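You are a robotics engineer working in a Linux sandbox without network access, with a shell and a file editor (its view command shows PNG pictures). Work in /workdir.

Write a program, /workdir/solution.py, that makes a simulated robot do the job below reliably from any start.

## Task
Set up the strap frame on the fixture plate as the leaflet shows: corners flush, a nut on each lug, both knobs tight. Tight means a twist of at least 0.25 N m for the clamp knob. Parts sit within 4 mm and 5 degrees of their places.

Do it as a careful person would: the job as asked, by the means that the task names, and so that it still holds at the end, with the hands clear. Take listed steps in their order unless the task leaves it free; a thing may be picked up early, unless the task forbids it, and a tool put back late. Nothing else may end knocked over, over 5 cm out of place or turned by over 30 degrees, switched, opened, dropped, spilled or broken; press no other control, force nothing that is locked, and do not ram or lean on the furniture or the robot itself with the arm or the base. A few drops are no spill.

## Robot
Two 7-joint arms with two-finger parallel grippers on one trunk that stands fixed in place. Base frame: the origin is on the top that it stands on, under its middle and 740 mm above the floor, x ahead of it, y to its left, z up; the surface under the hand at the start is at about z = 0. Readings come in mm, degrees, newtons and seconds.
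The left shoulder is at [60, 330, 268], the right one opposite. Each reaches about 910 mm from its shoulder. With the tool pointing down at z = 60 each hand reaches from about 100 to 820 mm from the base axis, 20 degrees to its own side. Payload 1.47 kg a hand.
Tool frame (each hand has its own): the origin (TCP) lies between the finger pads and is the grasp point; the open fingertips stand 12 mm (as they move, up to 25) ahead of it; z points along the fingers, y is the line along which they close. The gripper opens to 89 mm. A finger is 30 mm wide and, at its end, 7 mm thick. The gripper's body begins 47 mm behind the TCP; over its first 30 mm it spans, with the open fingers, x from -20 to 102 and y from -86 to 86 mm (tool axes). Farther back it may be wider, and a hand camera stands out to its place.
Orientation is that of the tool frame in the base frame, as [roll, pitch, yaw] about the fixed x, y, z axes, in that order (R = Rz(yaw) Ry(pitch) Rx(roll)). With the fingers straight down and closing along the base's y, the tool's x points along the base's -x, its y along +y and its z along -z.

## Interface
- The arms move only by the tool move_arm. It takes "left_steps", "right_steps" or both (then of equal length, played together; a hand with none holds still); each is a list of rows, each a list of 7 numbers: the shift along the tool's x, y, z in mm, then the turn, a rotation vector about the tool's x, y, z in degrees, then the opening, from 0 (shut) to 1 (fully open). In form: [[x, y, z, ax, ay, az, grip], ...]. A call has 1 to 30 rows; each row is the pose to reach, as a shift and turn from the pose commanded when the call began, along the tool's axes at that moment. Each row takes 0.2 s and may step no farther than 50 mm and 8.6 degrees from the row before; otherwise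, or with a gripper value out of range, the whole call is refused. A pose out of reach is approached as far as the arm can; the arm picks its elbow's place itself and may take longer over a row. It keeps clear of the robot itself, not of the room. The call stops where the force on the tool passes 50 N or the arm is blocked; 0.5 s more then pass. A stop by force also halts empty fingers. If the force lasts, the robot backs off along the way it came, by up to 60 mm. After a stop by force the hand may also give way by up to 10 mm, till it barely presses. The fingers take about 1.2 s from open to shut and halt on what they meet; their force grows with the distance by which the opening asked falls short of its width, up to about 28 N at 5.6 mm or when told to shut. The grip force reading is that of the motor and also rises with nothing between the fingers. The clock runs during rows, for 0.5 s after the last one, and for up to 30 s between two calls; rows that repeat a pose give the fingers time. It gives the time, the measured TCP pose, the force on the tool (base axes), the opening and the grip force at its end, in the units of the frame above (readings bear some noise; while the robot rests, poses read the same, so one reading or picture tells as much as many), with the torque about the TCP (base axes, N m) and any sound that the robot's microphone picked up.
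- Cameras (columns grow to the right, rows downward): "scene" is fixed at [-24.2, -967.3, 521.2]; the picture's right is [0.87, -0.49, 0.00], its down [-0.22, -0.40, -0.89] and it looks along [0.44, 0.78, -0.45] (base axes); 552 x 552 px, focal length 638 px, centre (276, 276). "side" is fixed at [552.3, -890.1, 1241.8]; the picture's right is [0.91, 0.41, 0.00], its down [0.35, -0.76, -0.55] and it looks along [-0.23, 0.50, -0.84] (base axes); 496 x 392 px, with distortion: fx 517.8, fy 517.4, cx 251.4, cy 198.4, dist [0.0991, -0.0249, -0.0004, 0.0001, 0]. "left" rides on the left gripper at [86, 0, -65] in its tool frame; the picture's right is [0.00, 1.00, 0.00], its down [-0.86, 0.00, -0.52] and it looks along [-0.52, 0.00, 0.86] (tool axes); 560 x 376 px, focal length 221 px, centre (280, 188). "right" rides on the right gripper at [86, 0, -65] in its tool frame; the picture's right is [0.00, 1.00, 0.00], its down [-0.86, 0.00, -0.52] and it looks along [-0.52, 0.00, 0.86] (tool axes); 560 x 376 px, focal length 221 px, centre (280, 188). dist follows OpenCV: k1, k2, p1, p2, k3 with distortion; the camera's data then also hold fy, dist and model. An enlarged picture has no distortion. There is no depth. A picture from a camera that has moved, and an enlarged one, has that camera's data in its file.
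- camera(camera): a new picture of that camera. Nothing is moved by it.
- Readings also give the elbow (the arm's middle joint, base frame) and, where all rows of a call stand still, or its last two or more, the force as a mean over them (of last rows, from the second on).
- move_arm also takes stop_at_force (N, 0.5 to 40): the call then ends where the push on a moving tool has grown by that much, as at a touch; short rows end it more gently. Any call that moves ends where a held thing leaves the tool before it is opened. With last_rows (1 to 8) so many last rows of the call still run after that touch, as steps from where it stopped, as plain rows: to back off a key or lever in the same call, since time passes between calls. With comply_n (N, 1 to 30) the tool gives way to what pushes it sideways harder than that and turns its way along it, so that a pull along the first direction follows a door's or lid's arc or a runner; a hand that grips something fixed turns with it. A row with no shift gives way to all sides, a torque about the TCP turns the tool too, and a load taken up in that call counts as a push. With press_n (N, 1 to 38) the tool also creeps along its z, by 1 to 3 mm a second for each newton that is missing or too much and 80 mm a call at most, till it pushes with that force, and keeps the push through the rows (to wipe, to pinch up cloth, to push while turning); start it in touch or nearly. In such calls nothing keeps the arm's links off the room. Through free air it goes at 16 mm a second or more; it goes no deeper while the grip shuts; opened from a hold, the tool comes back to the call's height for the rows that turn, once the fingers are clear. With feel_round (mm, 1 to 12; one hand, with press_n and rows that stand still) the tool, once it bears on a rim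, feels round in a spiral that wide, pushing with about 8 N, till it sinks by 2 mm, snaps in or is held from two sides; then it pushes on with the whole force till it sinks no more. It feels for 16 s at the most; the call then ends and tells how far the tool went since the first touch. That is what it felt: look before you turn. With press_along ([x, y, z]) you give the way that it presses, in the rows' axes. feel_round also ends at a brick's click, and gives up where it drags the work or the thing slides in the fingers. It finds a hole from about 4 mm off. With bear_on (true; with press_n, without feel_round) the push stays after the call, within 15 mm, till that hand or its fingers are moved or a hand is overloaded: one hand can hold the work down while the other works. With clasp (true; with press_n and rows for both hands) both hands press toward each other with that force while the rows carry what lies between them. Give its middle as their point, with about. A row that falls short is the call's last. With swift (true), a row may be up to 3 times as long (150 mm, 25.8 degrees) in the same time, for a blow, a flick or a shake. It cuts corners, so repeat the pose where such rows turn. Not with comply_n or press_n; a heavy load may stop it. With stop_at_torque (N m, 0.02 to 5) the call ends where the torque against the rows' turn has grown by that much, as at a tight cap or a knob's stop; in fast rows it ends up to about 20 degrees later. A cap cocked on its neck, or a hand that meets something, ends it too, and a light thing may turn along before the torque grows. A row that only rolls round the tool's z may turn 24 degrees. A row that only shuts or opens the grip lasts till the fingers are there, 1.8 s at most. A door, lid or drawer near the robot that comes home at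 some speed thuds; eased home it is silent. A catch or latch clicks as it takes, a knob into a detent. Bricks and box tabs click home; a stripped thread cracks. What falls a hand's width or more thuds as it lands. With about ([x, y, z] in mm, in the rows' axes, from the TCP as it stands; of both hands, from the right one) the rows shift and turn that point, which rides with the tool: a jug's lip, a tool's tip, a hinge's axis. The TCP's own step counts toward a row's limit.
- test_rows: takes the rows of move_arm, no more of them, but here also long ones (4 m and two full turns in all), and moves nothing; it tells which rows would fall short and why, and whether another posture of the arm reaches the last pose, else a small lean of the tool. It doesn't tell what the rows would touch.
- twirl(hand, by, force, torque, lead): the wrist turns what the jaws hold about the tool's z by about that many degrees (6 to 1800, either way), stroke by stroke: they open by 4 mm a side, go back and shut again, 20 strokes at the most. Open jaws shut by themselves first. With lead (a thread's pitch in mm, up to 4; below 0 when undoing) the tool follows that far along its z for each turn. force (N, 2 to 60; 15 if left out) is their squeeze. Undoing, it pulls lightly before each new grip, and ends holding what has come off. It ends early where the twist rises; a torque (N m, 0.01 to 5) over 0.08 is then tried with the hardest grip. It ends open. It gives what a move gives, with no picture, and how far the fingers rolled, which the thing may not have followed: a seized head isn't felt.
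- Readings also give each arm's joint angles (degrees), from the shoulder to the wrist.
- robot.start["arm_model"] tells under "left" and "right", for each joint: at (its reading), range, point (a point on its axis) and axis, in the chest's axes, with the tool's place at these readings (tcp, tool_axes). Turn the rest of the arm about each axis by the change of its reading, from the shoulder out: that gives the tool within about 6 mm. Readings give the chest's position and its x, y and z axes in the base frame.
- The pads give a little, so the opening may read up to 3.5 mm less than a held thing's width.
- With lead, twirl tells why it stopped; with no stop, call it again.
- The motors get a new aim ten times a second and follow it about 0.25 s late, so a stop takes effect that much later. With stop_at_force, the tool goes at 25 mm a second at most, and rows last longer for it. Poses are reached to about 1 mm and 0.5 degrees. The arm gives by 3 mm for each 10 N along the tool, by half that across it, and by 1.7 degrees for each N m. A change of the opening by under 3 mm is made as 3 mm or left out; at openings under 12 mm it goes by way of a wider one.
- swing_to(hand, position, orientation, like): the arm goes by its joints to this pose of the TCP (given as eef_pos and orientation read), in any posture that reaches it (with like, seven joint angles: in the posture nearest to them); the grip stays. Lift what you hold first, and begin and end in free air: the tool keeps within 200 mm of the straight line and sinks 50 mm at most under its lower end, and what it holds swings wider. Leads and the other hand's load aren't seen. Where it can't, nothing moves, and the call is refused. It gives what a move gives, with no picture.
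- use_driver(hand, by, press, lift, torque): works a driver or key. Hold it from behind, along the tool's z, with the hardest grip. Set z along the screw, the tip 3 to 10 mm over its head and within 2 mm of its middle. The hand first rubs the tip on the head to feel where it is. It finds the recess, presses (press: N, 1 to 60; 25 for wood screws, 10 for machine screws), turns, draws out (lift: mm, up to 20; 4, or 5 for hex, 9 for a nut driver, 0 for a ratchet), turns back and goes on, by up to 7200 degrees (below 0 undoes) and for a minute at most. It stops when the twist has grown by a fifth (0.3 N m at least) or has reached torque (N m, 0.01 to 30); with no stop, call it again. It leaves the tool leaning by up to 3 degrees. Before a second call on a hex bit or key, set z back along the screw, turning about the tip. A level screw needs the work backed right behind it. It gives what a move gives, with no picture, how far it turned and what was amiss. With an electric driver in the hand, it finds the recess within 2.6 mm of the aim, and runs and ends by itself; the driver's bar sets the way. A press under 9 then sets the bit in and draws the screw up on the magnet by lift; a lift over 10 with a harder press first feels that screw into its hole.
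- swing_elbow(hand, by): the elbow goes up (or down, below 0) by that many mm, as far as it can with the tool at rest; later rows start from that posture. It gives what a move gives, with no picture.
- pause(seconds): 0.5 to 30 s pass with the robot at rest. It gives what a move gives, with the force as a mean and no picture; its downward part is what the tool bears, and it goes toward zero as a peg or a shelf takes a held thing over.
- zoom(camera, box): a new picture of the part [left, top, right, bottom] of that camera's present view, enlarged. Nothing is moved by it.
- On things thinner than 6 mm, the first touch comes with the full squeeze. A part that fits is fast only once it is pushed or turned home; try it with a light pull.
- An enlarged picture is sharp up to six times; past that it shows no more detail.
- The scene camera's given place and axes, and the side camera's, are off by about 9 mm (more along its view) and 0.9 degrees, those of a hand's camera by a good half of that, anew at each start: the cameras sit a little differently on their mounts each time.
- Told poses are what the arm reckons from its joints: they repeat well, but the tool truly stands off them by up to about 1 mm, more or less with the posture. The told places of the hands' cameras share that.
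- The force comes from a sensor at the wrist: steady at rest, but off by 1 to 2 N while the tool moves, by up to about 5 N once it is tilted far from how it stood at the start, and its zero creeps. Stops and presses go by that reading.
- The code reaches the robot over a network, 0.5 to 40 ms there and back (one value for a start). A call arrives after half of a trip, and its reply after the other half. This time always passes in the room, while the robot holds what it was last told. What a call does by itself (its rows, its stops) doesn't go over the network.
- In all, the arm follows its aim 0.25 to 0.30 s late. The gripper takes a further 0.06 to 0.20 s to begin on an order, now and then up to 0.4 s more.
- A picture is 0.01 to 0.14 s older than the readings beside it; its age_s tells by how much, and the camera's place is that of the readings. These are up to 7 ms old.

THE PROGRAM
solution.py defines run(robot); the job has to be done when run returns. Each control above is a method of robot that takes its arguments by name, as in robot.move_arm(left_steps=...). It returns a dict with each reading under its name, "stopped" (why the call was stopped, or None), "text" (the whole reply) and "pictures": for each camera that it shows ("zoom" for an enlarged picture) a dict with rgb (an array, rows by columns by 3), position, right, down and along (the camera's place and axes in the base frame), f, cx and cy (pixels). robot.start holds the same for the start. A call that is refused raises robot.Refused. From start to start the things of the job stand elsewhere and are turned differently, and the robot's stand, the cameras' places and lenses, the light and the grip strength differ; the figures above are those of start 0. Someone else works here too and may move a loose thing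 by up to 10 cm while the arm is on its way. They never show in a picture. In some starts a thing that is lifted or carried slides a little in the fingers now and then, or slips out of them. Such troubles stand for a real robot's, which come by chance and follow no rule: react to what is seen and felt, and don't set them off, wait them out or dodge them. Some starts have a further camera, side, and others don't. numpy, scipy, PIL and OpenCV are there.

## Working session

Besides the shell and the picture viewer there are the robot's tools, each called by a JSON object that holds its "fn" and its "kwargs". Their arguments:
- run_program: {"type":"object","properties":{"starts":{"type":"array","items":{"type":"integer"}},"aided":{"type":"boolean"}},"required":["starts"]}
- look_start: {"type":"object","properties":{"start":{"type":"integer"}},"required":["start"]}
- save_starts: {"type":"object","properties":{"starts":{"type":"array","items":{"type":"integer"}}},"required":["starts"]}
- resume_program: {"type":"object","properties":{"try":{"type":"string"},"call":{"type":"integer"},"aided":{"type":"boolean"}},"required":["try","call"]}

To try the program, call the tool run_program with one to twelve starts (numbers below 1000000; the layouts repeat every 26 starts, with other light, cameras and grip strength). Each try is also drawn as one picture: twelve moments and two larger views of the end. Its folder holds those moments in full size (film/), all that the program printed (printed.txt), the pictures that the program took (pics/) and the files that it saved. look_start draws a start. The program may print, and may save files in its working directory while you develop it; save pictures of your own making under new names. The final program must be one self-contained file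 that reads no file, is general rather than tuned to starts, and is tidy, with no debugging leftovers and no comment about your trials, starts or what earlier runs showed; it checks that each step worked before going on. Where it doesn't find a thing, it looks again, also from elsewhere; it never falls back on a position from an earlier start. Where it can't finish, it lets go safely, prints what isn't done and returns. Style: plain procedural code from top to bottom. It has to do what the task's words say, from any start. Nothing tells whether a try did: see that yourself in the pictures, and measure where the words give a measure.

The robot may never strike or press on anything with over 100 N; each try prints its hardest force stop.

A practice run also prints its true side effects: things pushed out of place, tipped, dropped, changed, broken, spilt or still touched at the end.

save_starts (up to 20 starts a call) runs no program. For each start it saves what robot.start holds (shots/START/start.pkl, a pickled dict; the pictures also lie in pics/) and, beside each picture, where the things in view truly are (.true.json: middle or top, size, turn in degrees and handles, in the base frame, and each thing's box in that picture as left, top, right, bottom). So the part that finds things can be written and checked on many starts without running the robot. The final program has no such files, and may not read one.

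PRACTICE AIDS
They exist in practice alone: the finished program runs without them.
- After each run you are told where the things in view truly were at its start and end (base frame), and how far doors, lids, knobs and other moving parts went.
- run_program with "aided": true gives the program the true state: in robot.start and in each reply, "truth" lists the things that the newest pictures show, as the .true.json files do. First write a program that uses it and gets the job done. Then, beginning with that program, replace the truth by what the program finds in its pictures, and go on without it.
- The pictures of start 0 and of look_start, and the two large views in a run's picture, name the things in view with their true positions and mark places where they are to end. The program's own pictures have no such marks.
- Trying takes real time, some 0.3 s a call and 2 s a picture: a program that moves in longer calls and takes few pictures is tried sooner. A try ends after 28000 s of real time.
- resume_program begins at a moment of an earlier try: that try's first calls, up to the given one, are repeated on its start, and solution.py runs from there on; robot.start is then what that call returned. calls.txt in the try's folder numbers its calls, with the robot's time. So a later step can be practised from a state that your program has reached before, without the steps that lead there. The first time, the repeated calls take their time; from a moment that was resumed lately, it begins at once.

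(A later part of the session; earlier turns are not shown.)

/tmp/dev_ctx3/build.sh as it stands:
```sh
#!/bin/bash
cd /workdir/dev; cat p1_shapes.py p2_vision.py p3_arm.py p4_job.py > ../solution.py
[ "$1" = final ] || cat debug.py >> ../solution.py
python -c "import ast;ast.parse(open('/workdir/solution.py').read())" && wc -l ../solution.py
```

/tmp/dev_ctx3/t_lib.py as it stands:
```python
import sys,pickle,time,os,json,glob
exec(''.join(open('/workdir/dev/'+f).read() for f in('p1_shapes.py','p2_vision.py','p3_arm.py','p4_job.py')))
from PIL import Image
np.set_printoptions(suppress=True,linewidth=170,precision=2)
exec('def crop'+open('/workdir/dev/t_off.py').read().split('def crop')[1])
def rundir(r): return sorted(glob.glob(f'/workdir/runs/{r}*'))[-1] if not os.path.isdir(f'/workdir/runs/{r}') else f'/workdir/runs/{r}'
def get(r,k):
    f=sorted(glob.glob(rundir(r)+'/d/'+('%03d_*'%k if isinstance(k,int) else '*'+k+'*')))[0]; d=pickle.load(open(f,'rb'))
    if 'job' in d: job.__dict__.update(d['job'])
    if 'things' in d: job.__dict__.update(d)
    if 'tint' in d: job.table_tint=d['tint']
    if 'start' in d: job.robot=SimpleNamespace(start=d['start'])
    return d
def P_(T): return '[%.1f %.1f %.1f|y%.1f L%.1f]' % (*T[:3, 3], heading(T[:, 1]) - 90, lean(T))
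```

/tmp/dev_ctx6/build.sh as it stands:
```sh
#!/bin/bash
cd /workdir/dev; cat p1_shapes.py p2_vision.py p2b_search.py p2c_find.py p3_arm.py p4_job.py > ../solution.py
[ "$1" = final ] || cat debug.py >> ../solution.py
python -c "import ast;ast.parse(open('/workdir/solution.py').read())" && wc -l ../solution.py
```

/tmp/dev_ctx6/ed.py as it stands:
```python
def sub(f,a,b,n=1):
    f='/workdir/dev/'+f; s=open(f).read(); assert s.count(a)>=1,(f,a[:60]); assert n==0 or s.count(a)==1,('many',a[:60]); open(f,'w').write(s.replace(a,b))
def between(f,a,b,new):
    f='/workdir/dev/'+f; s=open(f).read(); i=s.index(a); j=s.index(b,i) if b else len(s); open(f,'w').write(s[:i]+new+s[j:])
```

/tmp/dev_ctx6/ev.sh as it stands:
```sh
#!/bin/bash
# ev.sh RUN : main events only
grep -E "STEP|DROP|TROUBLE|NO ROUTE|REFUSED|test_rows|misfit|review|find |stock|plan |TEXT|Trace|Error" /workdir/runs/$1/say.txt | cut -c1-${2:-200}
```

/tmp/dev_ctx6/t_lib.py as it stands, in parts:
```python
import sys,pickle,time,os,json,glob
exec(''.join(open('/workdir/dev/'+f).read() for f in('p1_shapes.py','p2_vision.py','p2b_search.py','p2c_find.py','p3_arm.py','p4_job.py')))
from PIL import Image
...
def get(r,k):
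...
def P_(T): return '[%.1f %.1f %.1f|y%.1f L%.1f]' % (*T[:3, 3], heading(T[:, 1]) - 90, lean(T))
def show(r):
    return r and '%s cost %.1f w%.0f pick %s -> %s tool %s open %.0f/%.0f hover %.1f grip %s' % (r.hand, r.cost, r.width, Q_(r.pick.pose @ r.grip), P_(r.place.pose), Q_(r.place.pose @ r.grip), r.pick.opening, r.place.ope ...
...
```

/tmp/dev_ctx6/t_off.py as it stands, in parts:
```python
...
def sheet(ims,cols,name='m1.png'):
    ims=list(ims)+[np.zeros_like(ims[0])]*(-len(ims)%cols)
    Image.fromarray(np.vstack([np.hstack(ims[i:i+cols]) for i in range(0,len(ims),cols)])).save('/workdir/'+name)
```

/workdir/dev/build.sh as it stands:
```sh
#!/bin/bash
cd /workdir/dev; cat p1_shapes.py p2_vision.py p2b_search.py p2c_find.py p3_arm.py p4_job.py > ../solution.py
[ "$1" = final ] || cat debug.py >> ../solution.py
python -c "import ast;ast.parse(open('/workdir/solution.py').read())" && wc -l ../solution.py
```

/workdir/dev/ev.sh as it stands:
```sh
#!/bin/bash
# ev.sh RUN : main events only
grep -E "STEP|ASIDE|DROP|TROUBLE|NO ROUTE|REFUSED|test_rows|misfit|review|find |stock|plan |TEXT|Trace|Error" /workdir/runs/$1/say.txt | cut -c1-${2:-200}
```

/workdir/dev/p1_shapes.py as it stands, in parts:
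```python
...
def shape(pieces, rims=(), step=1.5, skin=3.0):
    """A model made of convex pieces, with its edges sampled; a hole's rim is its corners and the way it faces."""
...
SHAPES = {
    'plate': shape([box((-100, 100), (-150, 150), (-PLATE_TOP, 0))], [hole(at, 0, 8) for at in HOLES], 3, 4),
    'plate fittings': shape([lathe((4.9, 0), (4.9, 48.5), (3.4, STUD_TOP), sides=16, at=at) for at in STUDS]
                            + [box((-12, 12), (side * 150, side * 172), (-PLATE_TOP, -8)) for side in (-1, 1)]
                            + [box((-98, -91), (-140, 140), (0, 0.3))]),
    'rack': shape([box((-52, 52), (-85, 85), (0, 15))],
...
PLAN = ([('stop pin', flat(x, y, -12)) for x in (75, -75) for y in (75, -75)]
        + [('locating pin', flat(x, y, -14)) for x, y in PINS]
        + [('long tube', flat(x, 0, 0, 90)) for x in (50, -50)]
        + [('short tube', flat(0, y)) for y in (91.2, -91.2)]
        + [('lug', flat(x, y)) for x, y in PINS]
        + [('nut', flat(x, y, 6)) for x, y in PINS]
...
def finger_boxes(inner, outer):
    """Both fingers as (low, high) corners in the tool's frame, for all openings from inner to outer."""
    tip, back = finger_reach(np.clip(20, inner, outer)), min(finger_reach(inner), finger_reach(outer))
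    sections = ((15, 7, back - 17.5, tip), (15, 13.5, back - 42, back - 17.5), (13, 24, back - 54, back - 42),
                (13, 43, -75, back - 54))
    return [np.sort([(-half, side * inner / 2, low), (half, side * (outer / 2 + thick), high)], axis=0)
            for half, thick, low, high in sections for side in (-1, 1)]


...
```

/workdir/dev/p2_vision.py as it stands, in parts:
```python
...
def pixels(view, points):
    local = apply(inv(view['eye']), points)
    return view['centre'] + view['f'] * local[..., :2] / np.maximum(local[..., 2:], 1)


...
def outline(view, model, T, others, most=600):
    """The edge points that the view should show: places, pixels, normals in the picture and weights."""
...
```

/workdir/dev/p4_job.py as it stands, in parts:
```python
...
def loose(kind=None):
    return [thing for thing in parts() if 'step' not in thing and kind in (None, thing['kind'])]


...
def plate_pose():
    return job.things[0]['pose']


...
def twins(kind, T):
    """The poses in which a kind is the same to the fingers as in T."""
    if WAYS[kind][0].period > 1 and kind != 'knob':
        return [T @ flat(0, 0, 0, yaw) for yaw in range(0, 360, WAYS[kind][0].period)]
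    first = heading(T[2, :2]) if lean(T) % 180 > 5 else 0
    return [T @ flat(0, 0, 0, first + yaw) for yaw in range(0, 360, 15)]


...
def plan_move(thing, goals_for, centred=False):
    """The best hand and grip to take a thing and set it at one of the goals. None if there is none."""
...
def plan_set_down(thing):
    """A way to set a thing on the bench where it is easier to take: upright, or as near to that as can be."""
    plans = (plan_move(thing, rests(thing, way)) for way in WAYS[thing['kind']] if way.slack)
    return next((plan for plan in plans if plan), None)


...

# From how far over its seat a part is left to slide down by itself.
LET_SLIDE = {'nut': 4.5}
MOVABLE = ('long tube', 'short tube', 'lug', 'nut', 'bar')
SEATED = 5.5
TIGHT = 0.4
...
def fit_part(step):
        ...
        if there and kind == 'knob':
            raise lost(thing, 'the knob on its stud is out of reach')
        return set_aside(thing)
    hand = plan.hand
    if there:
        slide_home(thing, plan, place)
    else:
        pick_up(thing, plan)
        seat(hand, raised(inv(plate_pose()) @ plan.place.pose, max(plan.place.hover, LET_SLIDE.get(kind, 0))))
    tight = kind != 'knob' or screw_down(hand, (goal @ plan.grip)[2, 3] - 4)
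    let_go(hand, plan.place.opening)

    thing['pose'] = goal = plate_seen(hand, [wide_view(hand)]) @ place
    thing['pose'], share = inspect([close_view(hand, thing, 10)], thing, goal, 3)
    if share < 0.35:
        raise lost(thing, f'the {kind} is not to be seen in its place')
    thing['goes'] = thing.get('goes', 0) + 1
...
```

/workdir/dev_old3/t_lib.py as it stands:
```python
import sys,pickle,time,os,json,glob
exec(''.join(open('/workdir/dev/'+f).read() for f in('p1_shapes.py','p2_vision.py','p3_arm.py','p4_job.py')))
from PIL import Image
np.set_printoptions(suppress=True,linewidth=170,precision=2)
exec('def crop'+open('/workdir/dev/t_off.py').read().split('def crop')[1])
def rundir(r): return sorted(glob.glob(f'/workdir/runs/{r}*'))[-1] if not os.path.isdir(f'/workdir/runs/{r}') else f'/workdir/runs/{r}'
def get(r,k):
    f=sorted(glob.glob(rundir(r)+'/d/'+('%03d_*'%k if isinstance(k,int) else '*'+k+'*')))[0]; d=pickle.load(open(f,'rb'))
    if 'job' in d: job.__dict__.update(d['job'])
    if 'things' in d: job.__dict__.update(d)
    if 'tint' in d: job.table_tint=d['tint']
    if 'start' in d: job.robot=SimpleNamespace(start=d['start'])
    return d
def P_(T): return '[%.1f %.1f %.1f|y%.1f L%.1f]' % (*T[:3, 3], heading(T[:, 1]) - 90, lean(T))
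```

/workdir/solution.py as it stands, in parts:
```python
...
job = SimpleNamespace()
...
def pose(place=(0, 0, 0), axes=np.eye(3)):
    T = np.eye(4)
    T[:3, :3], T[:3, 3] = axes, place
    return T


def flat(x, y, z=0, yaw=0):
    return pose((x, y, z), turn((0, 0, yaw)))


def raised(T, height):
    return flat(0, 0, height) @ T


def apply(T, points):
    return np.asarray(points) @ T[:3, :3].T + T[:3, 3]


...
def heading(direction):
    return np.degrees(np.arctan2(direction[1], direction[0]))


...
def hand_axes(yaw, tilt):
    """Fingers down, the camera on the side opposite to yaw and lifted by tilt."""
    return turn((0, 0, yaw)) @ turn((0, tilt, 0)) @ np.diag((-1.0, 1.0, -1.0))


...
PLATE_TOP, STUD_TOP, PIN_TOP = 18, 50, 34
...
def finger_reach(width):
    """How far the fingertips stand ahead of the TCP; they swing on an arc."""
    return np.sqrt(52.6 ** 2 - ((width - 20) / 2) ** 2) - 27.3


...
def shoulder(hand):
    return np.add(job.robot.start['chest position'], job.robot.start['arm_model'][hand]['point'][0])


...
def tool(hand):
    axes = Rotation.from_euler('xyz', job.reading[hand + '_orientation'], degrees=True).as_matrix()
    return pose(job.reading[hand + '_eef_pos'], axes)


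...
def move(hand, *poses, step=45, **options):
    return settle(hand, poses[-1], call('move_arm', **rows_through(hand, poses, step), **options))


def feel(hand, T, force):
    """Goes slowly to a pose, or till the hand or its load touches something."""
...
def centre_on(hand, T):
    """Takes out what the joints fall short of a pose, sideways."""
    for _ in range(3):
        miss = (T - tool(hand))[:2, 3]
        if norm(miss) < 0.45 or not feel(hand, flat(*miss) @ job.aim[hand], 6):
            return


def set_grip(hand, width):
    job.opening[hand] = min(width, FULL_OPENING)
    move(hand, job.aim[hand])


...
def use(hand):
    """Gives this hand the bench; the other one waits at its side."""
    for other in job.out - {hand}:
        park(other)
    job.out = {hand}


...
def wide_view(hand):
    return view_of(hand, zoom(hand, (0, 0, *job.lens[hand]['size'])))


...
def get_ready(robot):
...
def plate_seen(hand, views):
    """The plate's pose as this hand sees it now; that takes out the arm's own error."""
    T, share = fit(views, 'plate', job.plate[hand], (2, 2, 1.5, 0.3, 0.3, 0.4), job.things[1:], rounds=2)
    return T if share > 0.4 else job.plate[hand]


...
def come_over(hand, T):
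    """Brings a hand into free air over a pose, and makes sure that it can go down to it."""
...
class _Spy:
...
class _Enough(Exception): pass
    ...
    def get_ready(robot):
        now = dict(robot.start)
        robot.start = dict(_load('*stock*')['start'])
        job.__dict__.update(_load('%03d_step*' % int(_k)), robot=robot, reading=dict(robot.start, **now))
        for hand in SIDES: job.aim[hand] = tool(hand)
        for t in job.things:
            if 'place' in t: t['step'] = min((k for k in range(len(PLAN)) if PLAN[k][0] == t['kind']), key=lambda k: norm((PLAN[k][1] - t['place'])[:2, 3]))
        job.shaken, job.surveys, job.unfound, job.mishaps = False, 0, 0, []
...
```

View /workdir/m1.png

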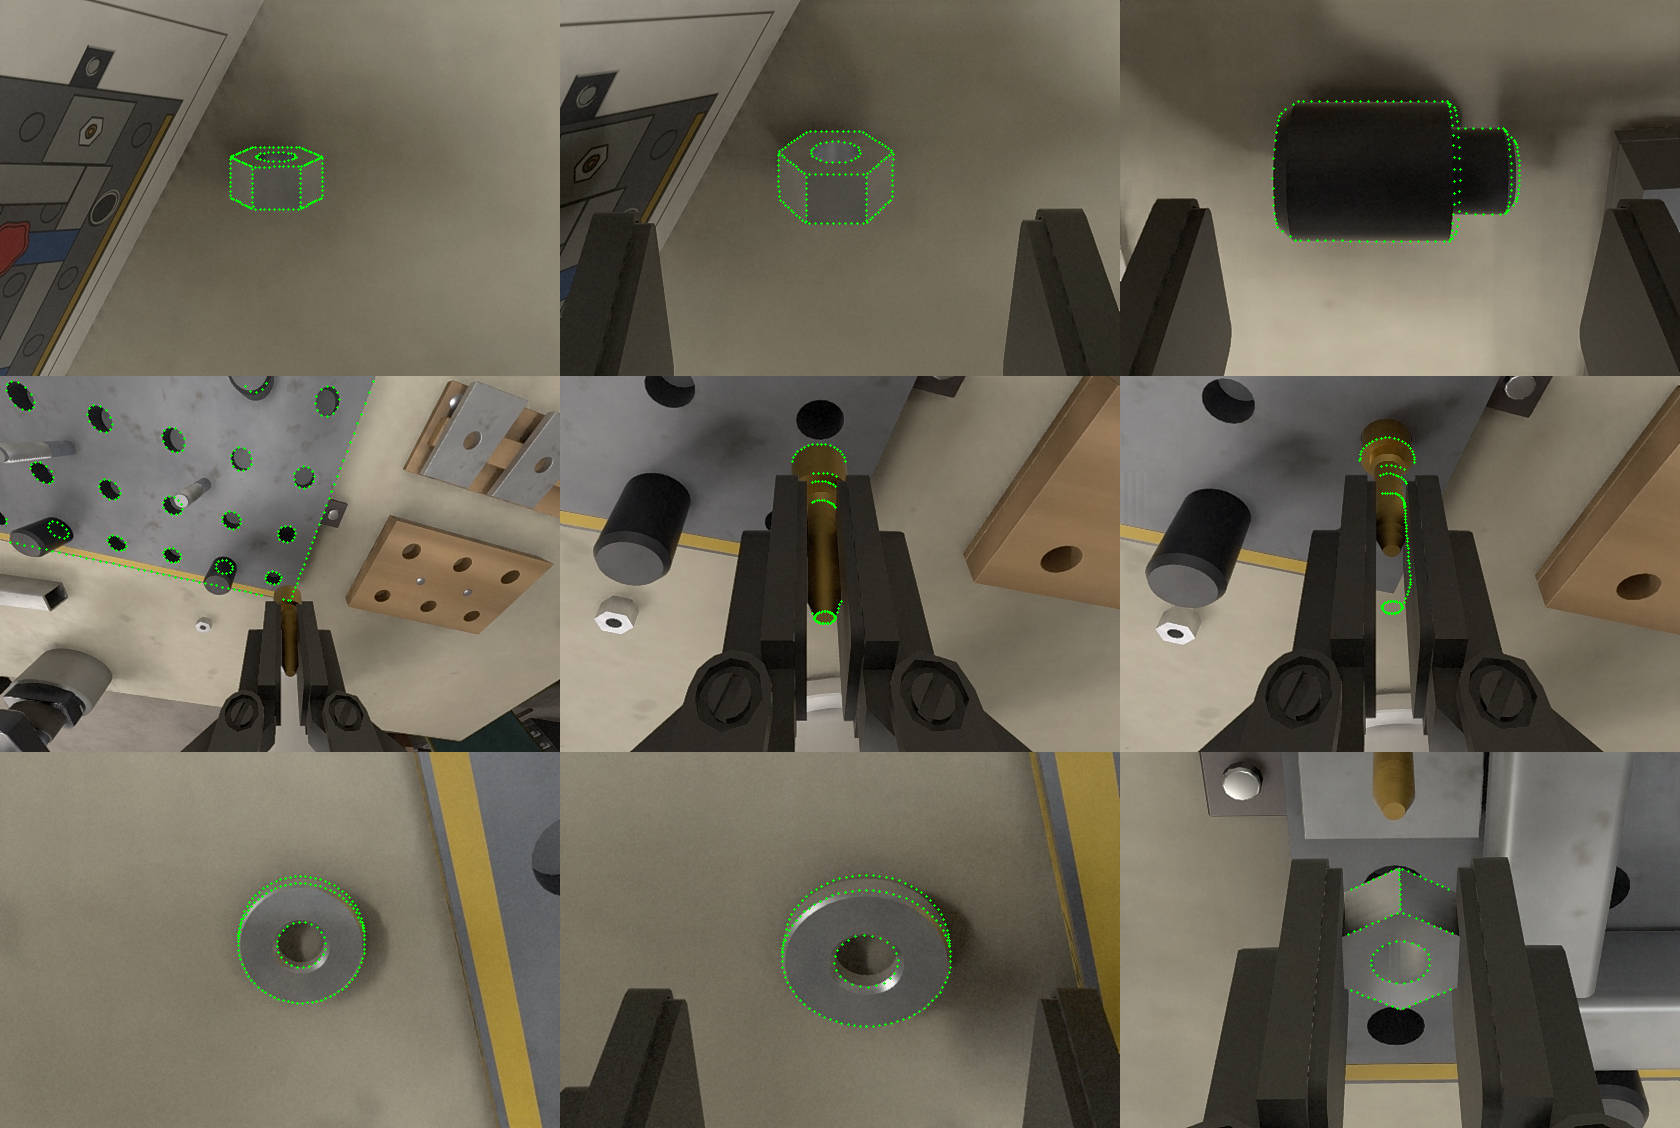

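```bash
cd /workdir; dev/ev.sh 020_start2 120 | head -4; dev/ev.sh 020_start2 20 | grep -c .; grep -n -m3 "" runs/020_start2/calls.txt; cat > dev/exp3.py <<'E'

def run(robot):
    robot = _Spy(robot); get_ready(robot); hand = 'right'; use(hand); set_grip(hand, 30)
    stud = job.plate[hand] @ flat(0, 50, STUD_TOP); axes = hand_axes(heading(stud[:3, 3] - shoulder(hand)) + 180, 0)
    come_over(hand, pose(stud[:3, 3] + (0, 0, 30), axes))
    stud = plate_seen(hand, [wide_view(hand)]) @ flat(0, 50, STUD_TOP)
    w = job.reading[hand + '_grip_width']; tip = finger_reach(w); print('w', w, 'tip', round(tip, 1))
    def probe(x, y, deep=44):
        base = pose(stud[:3, 3], axes) @ flat(-x, -y, 0)
        move(hand, raised(base, tip + 5)); centre_on(hand, raised(base, tip + 5))
        miss = apply(inv(tool(hand)), stud[:3, 3])[:2] - (x, y)
        ok = feel(hand, raised(base, tip - deep), 2.5)
        depth = stud[2, 3] + tip - tool(hand)[2, 3]
        move(hand, raised(base, tip + 5), step=20)
        return '-' if ok else '%.1f' % depth
    print('tip', probe(0, w / 2 + 3.5))
    for side in (1, -1):
        for x in ((0, 9, 13, 17, -13) if side == 1 else (0,)):
            print('side', side, 'x', x, [(g, probe(x, side * (w / 2 + g + 4.9))) for g in (6, 8, 10, 12, 13.5, 15, 18, 22)])
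    for side in (1, -1):
        for y in (3.5, 10):
            print('edge', side, 'y', y, [(g, probe(side * (g + 4.9), w / 2 + y)) for g in (12, 14, 16, 18)])
E
echo "020_start2 $(grep -m1 STEP runs/020_start2/say.txt | awk '{print $NF}')" > dev/resume.txt; cat dev/resume.txt; dev/build.sh; cat dev/exp3.py >> solution.py
```

```text
 101   222 stock 3 rack 0.93 [291.0 -418.4 0.0|y-180.0 L0.0]; rail 0.47 [411.0 -435.1 0.0|y0.2 L0.0]; bar 0.97 [478.5 83
 101   222 STEP 0 stop pin [75. 75.] 4
 101   225 plan stop pin [104.4 -515.7 0.0|y-0.3 L0.0] 3s right cost 2.5 w25 pick [105.1 -518.6 41.9|y-255.3 L12.0] -> [
 114   252 DROPS [2, 4]
229
1:1 1.3 s move_arm
2:2 2.6 s move_arm
3:3 3.4 s move_arm
020_start2 4
2027 ../solution.py
```

{"fn": "resume_program", "kwargs": {"try": "020_start2", "call": 101}}

```text
start 2: the program ran to its end; ended at 504 s after 272 calls; force stops 1, the hardest at 50 N; side effects: none; picture: runs/021_start2/film.png
truly, at the start (base frame, mm): stop pin middle [217.0, -360.0, 21.0], turned 127.0 degrees; stop pin middle [104.0, -518.0, 21.0], turned 0.0 degrees; stop pin middle [357.0, -595.0, 21.0], turned 90.0 degrees; stop pin middle [184.0, -169.0, 21.0], turned -10.0 degrees; locating pin middle [141.0, -217.0, 24.0], turned -128.0 degrees; strap lug middle [411.0, -352.0, 18.0], turned -90.0 degrees; weld nut middle [533.0, -534.0, 5.0], turned -142.0 degrees; long frame tube middle [324.0, 361.0, 13.0], turned -2.0 degrees; short frame tube middle [493.0, 237.0, 13.0], turned -27.0 degrees; clamp bar middle [479.0, 83.0, 5.0], turned -85.0 degrees; thick washer middle [411.0, -472.0, 18.0], turned -90.0 degrees; locating pin middle [530.0, -223.0, 24.0], turned -178.0 degrees; strap lug middle [411.0, -414.0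, 18.0], turned -90.0 degrees; weld nut middle [485.0, -211.0, 5.0], turned 123.0 degrees; long frame tube middle [346.0, 166.0, 13.0], turned -14.0 degrees; short frame tube middle [506.0, -37.0, 13.0], turned -177.0 degrees
truly, at the end (base frame, mm): stop pin middle [217.0, -360.0, 21.0], turned 127.0 degrees; stop pin middle [104.0, -518.0, 21.0], turned 0.0 degrees; stop pin middle [357.0, -595.0, 21.0], turned 90.0 degrees; stop pin middle [184.0, -169.0, 21.0], turned -10.0 degrees; locating pin middle [141.0, -217.0, 24.0], turned -128.0 degrees; strap lug middle [411.0, -352.0, 18.0], turned -90.0 degrees; weld nut middle [533.0, -534.0, 5.0], turned -142.0 degrees; long frame tube middle [324.0, 361.0, 13.0], turned -2.0 degrees; short frame tube middle [493.0, 237.0, 13.0], turned -27.0 degrees; clamp bar middle [479.0, 83.0, 5.0], turned -85.0 degrees; thick washer middle [411.0, -472.0, 18.0], turned -90.0 degrees; locating pin middle [530.0, -223.0, 24.0], turned -178.0 degrees; strap lug middle [411.0, -414.0, 18.0], turned -90.0 degrees; weld nut middle [485.0, -211.0, 5.0], turned 123.0 degrees; long frame tube middle [346.0, 166.0, 13.0], turned -14.0 degrees; short frame tube middle [506.0, -37.0, 13.0], turned -177.0 degrees
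w 29.9 tip 25.1
tip 1.1
side 1 x 0 [(6, '3.1'), (8, '8.9'), (10, '8.9'), (12, '8.8'), (13.5, '9.5'), (15, '43.4'), (18, '-'), (22, '-')]
side 1 x 9 [(6, '2.6'), (8, '9.4'), (10, '9.6'), (12, '10.2'), (13.5, '42.5'), (15, '-'), (18, '-'), (22, '-')]
side 1 x 13 [(6, '2.8'), (8, '13.3'), (10, '12.8'), (12, '42.2'), (13.5, '42.9'), (15, '-'), (18, '-'), (22, '-')]
side 1 x 17 [(6, '3.0'), (8, '40.9'), (10, '41.9'), (12, '42.9'), (13.5, '-'), (15, '-'), (18, '-'), (22, '-')]
side 1 x -13 [(6, '3.0'), (8, '33.1'), (10, '41.3'), (12, '41.5'), (13.5, '42.6'), (15, '-'), (18, '-'), (22, '-')]
side -1 x 0 [(6, '2.5'), (8, '9.0'), (10, '8.9'), (12, '9.2'), (13.5, '10.2'), (15, '-'), (18, '-'), (22, '-')]
edge 1 y 3.5 [(12, '1.1'), (14, '1.1'), (16, '-'), (18, '-')]
edge 1 y 10 [(12, '2.6'), (14, '3.8'), (16, '-'), (18, '-')]
edge -1 y 3.5 [(12, '1.0'), (14, '41.7'), (16, '-'), (18, '-')]
edge -1 y 10 [(12, '8.2'), (14, '-'), (16, '-'), (18, '-')]
```

```bash
cd /workdir; rm dev/resume.txt; grep -B4 -A2 "50 N" runs/021_start2/say.txt | grep -v " err" | cut -c1-200; cat dev/t_plan.py
```

```text
 165   185       move_ r [319.4 -36.6  97.9] F [-0.4  0.8  0.3] w 29.9 0.0 t336   
 166   186       move_ r [318.7 -37.7  98.1] F [-0.5  0.8  0.3] w 29.9 0.0 t336 {'stop_at_force': 6}  
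 167   188       move_ r [318.7 -37.1  51.4] F [-0.4  0.6  0.5] w 29.9 0.0 t341 {'stop_at_force': 2.5} stopped in row 20 (right hand): the force on the tool passed its limit at 50 N (the readings are 
 168   189       move_ r [318.8 -37.6  97.8] F [-0.6  0.5  0. ] w 29.9 0.1 t342   
exec(open('/workdir/dev/t_lib.py').read())
get('012','stock'); get('012',27)
thing=loose('stop pin')[0]; kind='stop pin'
points=obstacles(thing); goals=twins(kind, job.things[0]['pose']@PLAN[3][1]); starts=twins(kind,thing['pose'])
here, there = around(points, middle_of(thing)), around(points, goals[0][:3, 3])
for cost,grip in grips(kind)[:12]:
    t=time.time()
    picks=roomy(starts,grip,25,here); places=roomy(goals,grip,25,there); t1=time.time()
    r=[(reachable(h,picks,grip),reachable(h,places,grip)) for h in SIDES]
    print('%.2f'%cost,P_(grip),len(picks),len(places),min([p[0] for p in picks],default=0).__round__(2),min([p[0] for p in places],default=0).__round__(2),[[x and round(x[0],2) for x in y] for y in r],round(t1-t,1),round(time.time()-t1,1))
```

```bash
cd /workdir; PYTHONPATH=$PYTHONPATH:/workdir/dev python - <<'E'
from ed import *
sub('p1_shapes.py',"""    sections = ((15, 7, back - 17.5, tip), (15, 13.5, back - 42, back - 17.5), (13, 24, back - 54, back - 42),
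                (13, 43, -75, back - 54))""","""    sections = ((15, 7, back - 41, tip), (9, 14, back - 41, tip - 7.7), (14, 24, back - 54, tip - 41),
                (13, 43, -75, back - 54))""")
sub('p4_job.py',"""
# From how far over its seat a part is left to slide down by itself.
LET_SLIDE = {'nut': 4.5}
MOVABLE""","""MOVABLE""")
sub('p4_job.py',"max(plan.place.hover, LET_SLIDE.get(kind, 0))","plan.place.hover")
E
awk '$1>=1206 && $1<=1216' runs/020_start1/say.txt | grep -v " err" | cut -c1-190
cat > /tmp/t.py <<'E'
exec(open('/workdir/dev/t_lib.py').read())
get('020_start1','stock'); get('020_start1',306)
th=[t for t in loose('knob')][0]; p=plan_set_down(th); print(show(p))
E
OMP_NUM_THREADS=1 python /tmp/t.py
cat > dev/t_steps.py <<'E'
# plan every step in order from a stock pickle
exec(open('/workdir/dev/t_lib.py').read())
for r in sys.argv[1:]:
    get(r,'stock'); job.mishaps=[]; job.refused=[]; print(r)
    for step,(kind,place) in enumerate(PLAN):
        c=loose(kind)
        if not c: print('  none',kind); continue
        th=max(c,key=lambda t:t['sure']); t=time.time(); goals=[(0,T) for T in twins(kind,plate_pose()@place)]
        p=plan_move(th,lambda h,g:goals,kind=='knob')
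        if not p or p.cost>5 or p.place.hover or min(p.pick.opening,p.place.opening)<p.width+10 or kind=='nut' or time.time()-t>8: print(' ',step,kind,P_(th['pose']),'%.0fs'%(time.time()-t),show(p),flush=True)
        th.update(step=step,pose=p.place.pose if p else plate_pose()@place)
E
OMP_NUM_THREADS=1 timeout 500 python dev/t_steps.py 020_start1 020_start2 020_start10 020_start12
```

```text
1206  1780       move_ l [458.1 216.4  42.1] F [-0.7  0.5  6. ] w 19.2 24.9 t1672   
1207  1782       move_ l [462.9 184.2 150.3] F [-0.1  0.3  2.2] w 19.2 25.6 t1674   
1208  1788       swing l [399.5 330.3 350.3] F [0.5 0.4 1. ] w 19.2 25.6 t1677   
1210  1791       swing l [559.  330.4 154.4] F [0.3 0.8 2.2] w 19.2 25.4 t1681  stopped (left hand): the arm was blocked (hand on something outside); the commanded pose is now the measured o
1211  1792    NO ROUTE left [560.6 330.0 150.0|y-180.0 L37.0]
1211  1792 TROUBLE the left arm does not reach there
1212  1793       swing l [558.1 330.4 155. ] F [0.5 0.6 2.5] w 19.2 25.5 t1683  stopped (left hand): the arm was blocked (hand on something outside); the commanded pose is now the measured o
1213  1794    NO ROUTE left [590.6 335.0 150.0|y-180.0 L37.0]
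1213  1794 TROUBLE the left arm does not reach there
1214  1797       swing l [432.3 507.8 150.3] F [0.4 0.5 1.9] w 19.2 25.6 t1686   
left cost 14.1 w19 pick [458 216 40|y-80 L60u] -> [508.6 330.0 18.1|y-180.0 L83.0] tool [523 330 31|y-180 L37d] open 33/33 hover 0.0 grip [ 7.1  0.  -0.3]
020_start1
  10 lug [360.5 -200.6 15.0|y0.3 L0.0] 0s right cost 1.5 w58 pick [360 -201 35|y-90 L0d] -> [305.1 156.0 18.1|y0.0 L0.0] tool [305 156 38|y-90 L0d] open 72/72 hover 2.5 grip [ 0.   0.  -1.5]
  11 lug [360.6 -262.8 15.0|y0.2 L0.0] 0s left cost 1.8 w58 pick [361 -263 35|y-270 L0d] -> [255.3 -94.1 18.1|y-180.0 L0.0] tool [255 -94 38|y-270 L0d] open 72/72 hover 2.5 grip [ 0.   0.  -1.5]
  12 nut [448.5 -181.0 0.0|y-25.8 L0.0] 2s right cost 2.2 w17 pick [457 -185 27|y-206 L0d] -> [305.1 156.0 24.1|y-120.0 L0.0] tool [310 164 52|y-120 L0d] open 31/31 hover 0.0 grip [-9.   0.   2.1]
  13 nut [384.9 -147.3 0.0|y-15.9 L0.0] 2s right cost 2.4 w17 pick [386 -152 27|y-76 L0d] -> [255.3 -94.1 24.1|y-120.0 L0.0] tool [253 -98 52|y-120 L0d] open 31/24 hover 0.0 grip [5.  0.  2.1]
  16 washer [360.6 -320.8 15.0|y0.4 L0.0] 0s right cost 1.6 w28 pick [361 -321 38|y-90 L0d] -> [280.2 81.0 53.1|y-120.0 L0.0] tool [280 81 76|y-120 L0d] open 42/42 hover 2.5 grip [ 0.   0.  -2.2]
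  17 washer [360.5 -371.1 15.0|y-0.5 L0.0] 0s right cost 1.5 w28 pick [361 -371 38|y89 L0d] -> [280.2 -19.0 53.1|y-120.0 L0.0] tool [280 -19 76|y-120 L0d] open 42/42 hover 2.5 grip [ 0.   0.  -2.2]
  19 knob [93.8 -220.1 0.0|y9.3 L0.0] 0s None
020_start2
  10 lug [411.1 -350.6 15.0|y-180.0 L0.0] 0s right cost 1.0 w58 pick [411 -351 35|y90 L0d] -> [356.3 5.7 18.0|y-0.0 L0.0] tool [356 6 38|y-90 L0d] open 72/72 hover 2.5 grip [ 0.   0.  -1.5]
  11 lug [411.0 -412.6 15.0|y-179.9 L0.0] 1s right cost 1.9 w58 pick [411 -413 35|y-270 L0d] -> [306.1 -244.2 18.0|y-0.0 L0.0] tool [306 -244 38|y-90 L0d] open 72/72 hover 2.5 grip [ 0.   0.  -1.5]
  12 nut [533.5 -532.9 0.0|y6.1 L0.0] 1s right cost 1.9 w17 pick [538 -532 27|y-174 L0d] -> [356.3 5.7 24.0|y-120.0 L0.0] tool [359 10 51|y-120 L0d] open 31/24 hover 0.0 grip [-5.   0.   2.1]
  13 nut [484.5 -210.5 0.0|y34.6 L0.0] 2s right cost 2.7 w17 pick [480 -213 27|y-145 L0d] -> [306.1 -244.2 24.0|y-120.0 L0.0] tool [304 -249 51|y-120 L0d] open 31/24 hover 0.0 grip [5.  0.  2.1]
  16 washer [411.2 -470.3 15.0|y0.3 L0.0] 0s right cost 1.0 w28 pick [411 -470 38|y-270 L0d] -> [331.2 -69.3 53.0|y-135.0 L0.0] tool [331 -69 76|y-135 L0d] open 42/42 hover 2.5 grip [ 0.   0.  -2.2]
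  17 washer [411.1 -520.2 15.0|y-0.1 L0.0] 0s right cost 1.3 w28 pick [411 -520 38|y90 L0d] -> [331.2 -169.3 53.0|y-150.0 L0.0] tool [331 -169 76|y-150 L0d] open 42/42 hover 2.5 grip [ 0.   0.  -2.2]
020_start10
  3 stop pin [454.4 77.3 12.5|y-2.2 L90.0] 1s None
  10 lug [410.4 -50.6 15.0|y-179.8 L0.0] 0s right cost 1.7 w58 pick [410 -51 35|y-90 L0d] -> [355.5 305.8 18.0|y-0.0 L0.0] tool [355 306 38|y-90 L0d] open 72/72 hover 2.5 grip [ 0.   0.  -1.5]
  11 lug [408.9 -120.3 15.0|y-181.3 L0.0] 0s right cost 1.0 w58 pick [409 -120 35|y-91 L0d] -> [305.4 55.8 18.0|y-0.0 L0.0] tool [305 56 38|y-90 L0d] open 72/72 hover 2.5 grip [ 0.   0.  -1.5]
  12 nut [575.4 -153.8 -0.0|y40.6 L0.0] 2s right cost 2.8 w17 pick [579 -151 27|y-139 L0d] -> [355.5 305.8 24.0|y-120.0 L0.0] tool [358 310 51|y-120 L0d] open 31/24 hover 0.0 grip [-5.   0.   2.1]
  13 nut [514.9 67.5 0.0|y-11.7 L0.0] 1s left cost 2.1 w17 pick [516 63 27|y-252 L0d] -> [305.4 55.8 24.0|y-240.0 L0.0] tool [308 51 51|y-240 L0d] open 31/24 hover 0.0 grip [-5.   0.   2.1]
  14 bar [118.9 449.8 0.0|y55.3 L0.0] 6s left cost 5.6 w22 pick [122 455 31|y-125 L24d] -> [330.5 230.8 43.0|y-180.0 L0.0] tool [337 231 74|y-180 L24d] open 36/36 hover 0.0 grip [4.2 0.  7.9]
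  16 washer [410.4 -170.2 15.0|y-1.3 L0.0] 0s right cost 1.6 w28 pick [410 -170 38|y-91 L0d] -> [330.5 230.8 53.0|y-120.0 L0.0] tool [330 231 76|y-120 L0d] open 42/42 hover 2.5 grip [ 0.   0.  -2.2]
  17 washer [410.5 -220.2 15.0|y0.5 L0.0] 0s right cost 1.3 w28 pick [411 -220 38|y-90 L0d] -> [330.5 130.8 53.0|y-120.0 L0.0] tool [330 131 76|y-120 L0d] open 42/42 hover 2.5 grip [ 0.   0.  -2.2]
  19 knob [264.8 -294.6 0.0|y56.3 L0.0] 0s None
020_start12
  3 stop pin [346.1 -248.1 8.2|y-1.0 L74.8] 7s None
  10 lug [410.3 -212.3 15.5|y-179.7 L3.2] 0s right cost 1.9 w58 pick [411 -212 36|y-90 L3d] -> [355.9 205.8 18.0|y-0.0 L0.0] tool [356 206 38|y-90 L0d] open 72/72 hover 2.5 grip [ 0.   0.  -1.5]
  11 lug [410.1 -155.2 15.0|y-0.8 L0.0] 0s right cost 0.9 w58 pick [410 -155 35|y-91 L0d] -> [305.8 -44.1 18.0|y-0.0 L0.0] tool [306 -44 38|y-90 L0d] open 72/72 hover 2.5 grip [ 0.   0.  -1.5]
  12 nut [495.8 144.8 -0.0|y0.8 L0.0] 2s left cost 2.4 w17 pick [491 145 27|y-179 L0d] -> [355.9 205.8 24.0|y-240.0 L0.0] tool [353 210 51|y-240 L0d] open 31/24 hover 0.0 grip [5.  0.  2.1]
  13 nut [528.0 -21.9 0.0|y32.0 L0.0] 1s right cost 2.1 w17 pick [528 -27 27|y-88 L0d] -> [305.8 -44.1 24.0|y-120.0 L0.0] tool [303 -48 51|y-120 L0d] open 31/24 hover 0.0 grip [5.  0.  2.1]
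  16 washer [410.6 -270.0 15.0|y-0.4 L0.0] 0s right cost 1.3 w28 pick [411 -270 38|y-90 L0d] -> [330.9 130.8 53.0|y-120.0 L0.0] tool [331 131 76|y-120 L0d] open 42/42 hover 2.5 grip [ 0.   0.  -2.2]
  17 washer [410.5 -319.9 15.0|y0.5 L0.0] 0s right cost 1.1 w28 pick [411 -320 38|y-89 L0d] -> [330.8 30.8 53.0|y-120.0 L0.0] tool [331 31 76|y-120 L0d] open 42/42 hover 2.5 grip [ 0.   0.  -2.2]
  18 knob [279.4 -381.8 0.0|y61.3 L0.0] 0s None
```

```bash
cd /workdir; ls runs/020_start1 runs/020_start1/film; ls runs/020_start1/pics | head -5; ls runs/020_start1/pics | wc -l; grep -c "arm was blocked" runs/0*/say.txt | grep -v ":0"; python - <<'E'
from PIL import Image
import glob
fs=sorted(glob.glob('/workdir/runs/020_start1/film/*')); print([Image.open(f).size for f in fs[:2]+fs[-2:]])
E
```

```text
runs/020_start1:
calls.txt
d
film
film.png
pics
printed.txt
say.txt
solution.py

runs/020_start1/film:
00_0s.png
01_51s.png
02_98s.png
03_241s.png
04_371s.png
05_574s.png
06_802s.png
07_987s.png
08_1271s.png
09_1779s.png
10_2221s.png
11_2683s.png
000_left.json
000_left.png
000_right.json
000_right.png
000_scene.json
1532
runs/020_start1/say.txt:2
[(640, 400), (640, 400), (640, 400), (640, 400)]
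```

View /workdir/runs/020_start1/film.png

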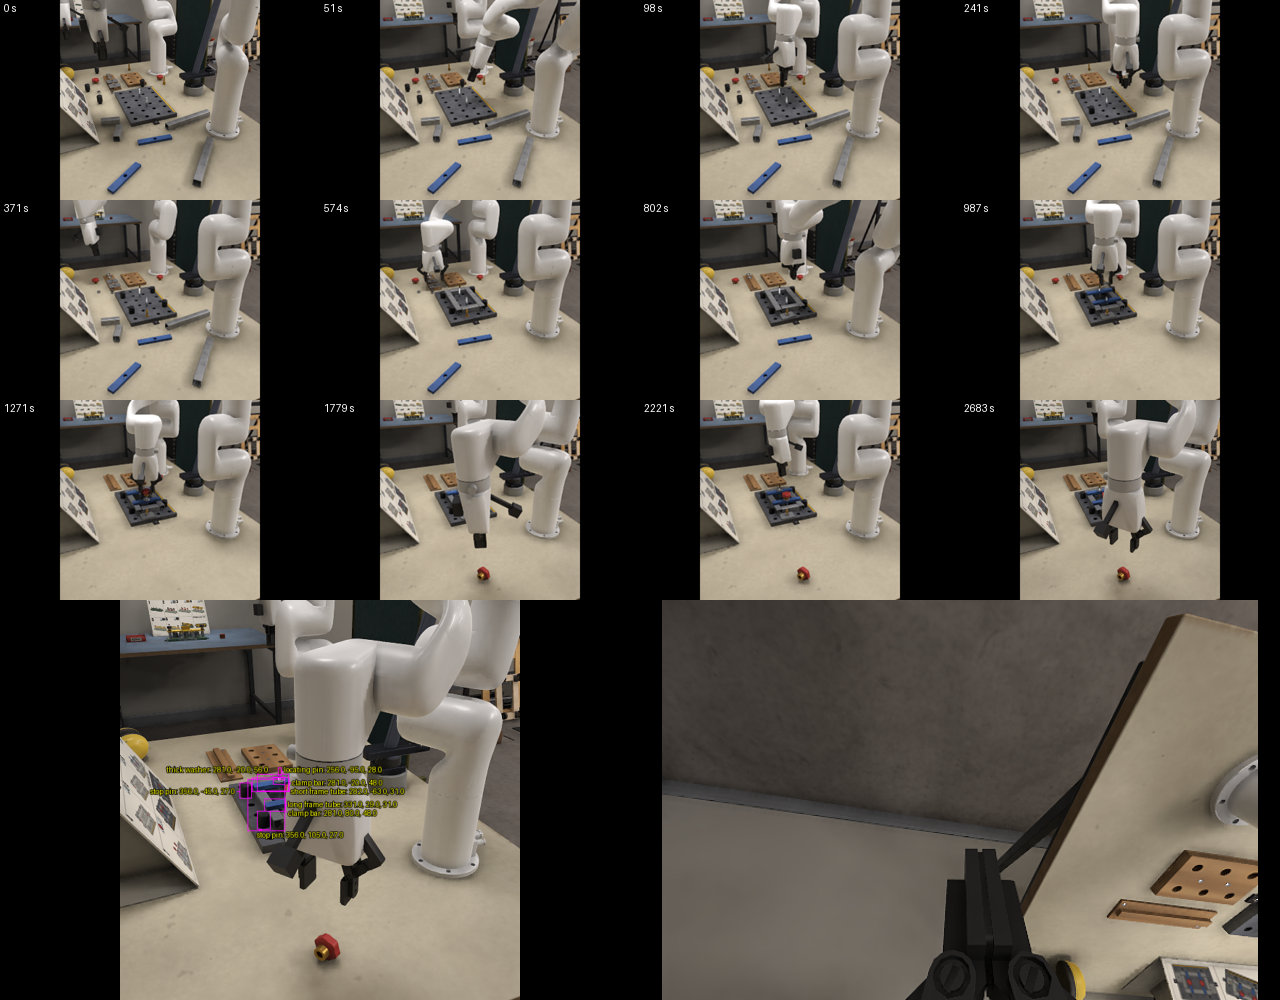

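```bash
cd /workdir; cat > /tmp/t.py <<'E'
exec(open('/workdir/dev/t_lib.py').read())
d=get('020_start1','stock'); e=[t for t in job.things if t['kind']=='leaflet'][0]; print(P_(e['pose']),P_(plate_pose()))
T=pose((559,330.4,154.4),hand_axes(0,0)); 
ims=[]
for v in d['views']:
    im=v['rgb'].copy()
    for p in outline(v,SHAPES['leaflet'],e['pose'],())[1]: cv2.circle(im,(int(p[0]),int(p[1])),2,(0,255,0),-1)
    ims.append(cv2.resize(im,(560,376),interpolation=cv2.INTER_AREA))
ims.append(cv2.resize(np.array(Image.open('/workdir/runs/020_start1/pics/000_scene.png').convert('RGB')),(560,376)))
sheet(ims,3)
E
OMP_NUM_THREADS=1 python /tmp/t.py; grep -E "^12(09|10|11|12) " runs/020_start1/calls.txt;  grep "arm was blocked" runs/020_start1/say.txt | cut -c150-400
```

```text
[516.5 35.7 0.1|y0.9 L0.0] [280.2 31.0 18.1|y0.0 L0.0]
1209 1678.4 s pause
1210 1680.8 s swing_to
1211 1681.8 s pause
1212 1682.8 s swing_to
 the commanded pose is now the measured one 
 the commanded pose is now the measured one [  1. -11.  -0.  18.   0.  -7.   1.]
```

View /workdir/m1.png

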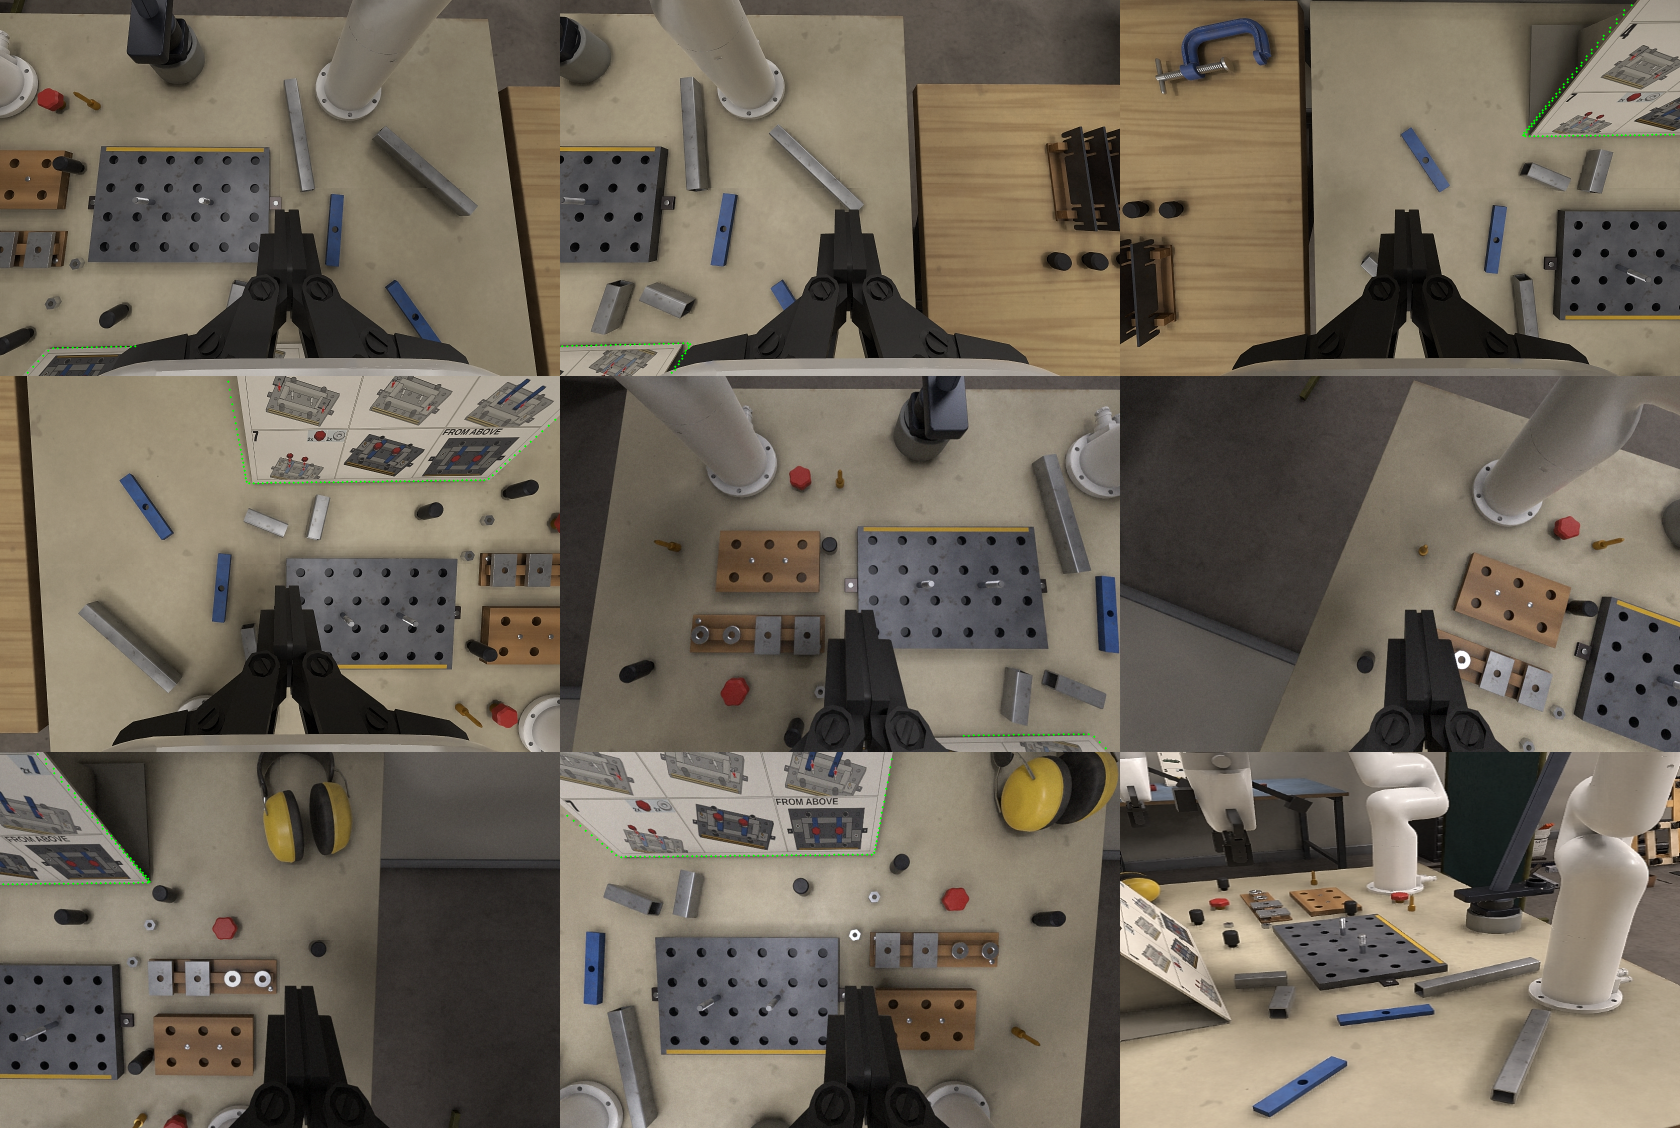

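```bash
cd /workdir; cat > /tmp/t.py <<'E'
exec(open('/workdir/dev/t_lib.py').read())
ims=[]
for r in sys.argv[1:]:
    d=get(r,'stock'); V=[v for v in d['views'] if v['eye'][0,3]>380]
    xs=np.arange(1300,300,-4.); ys=np.arange(1200,-1200,-4.)
    for z in (0,-740):
        grid=np.stack(np.broadcast_arrays(xs[:,None],ys,z),axis=2); out=np.zeros((len(xs),len(ys),3),np.uint8); best=np.full(out.shape[:2],1e9)
        for v in V:
            uv=np.float32(pixels(v,grid)); im=cv2.remap(v['rgb'],uv,None,cv2.INTER_LINEAR); dist=np.abs(grid[...,1]-v['eye'][1,3])+1e6*(im.sum(2)==0)
            m=dist<best; out[m]=im[m]; best[m]=dist[m]
        out=(255*(out/255.)**0.7).astype(np.uint8)
        for x in range(500,1300,100):
            i=int((1300-x)/4); out[i,::6]=(255,0,0); cv2.putText(out,str(x),(2,i),0,0.35,(255,255,0))
        cv2.putText(out,'%s z%d px%.0f'%(r,z,plate_pose()[0,3]),(200,240),0,0.5,(0,255,0)); ims.append(out)
sheet(ims,2)
E
OMP_NUM_THREADS=1 python /tmp/t.py 020_start1 020_start2 020_start10 020_start12 019_start4
```

```text
(no output)
```

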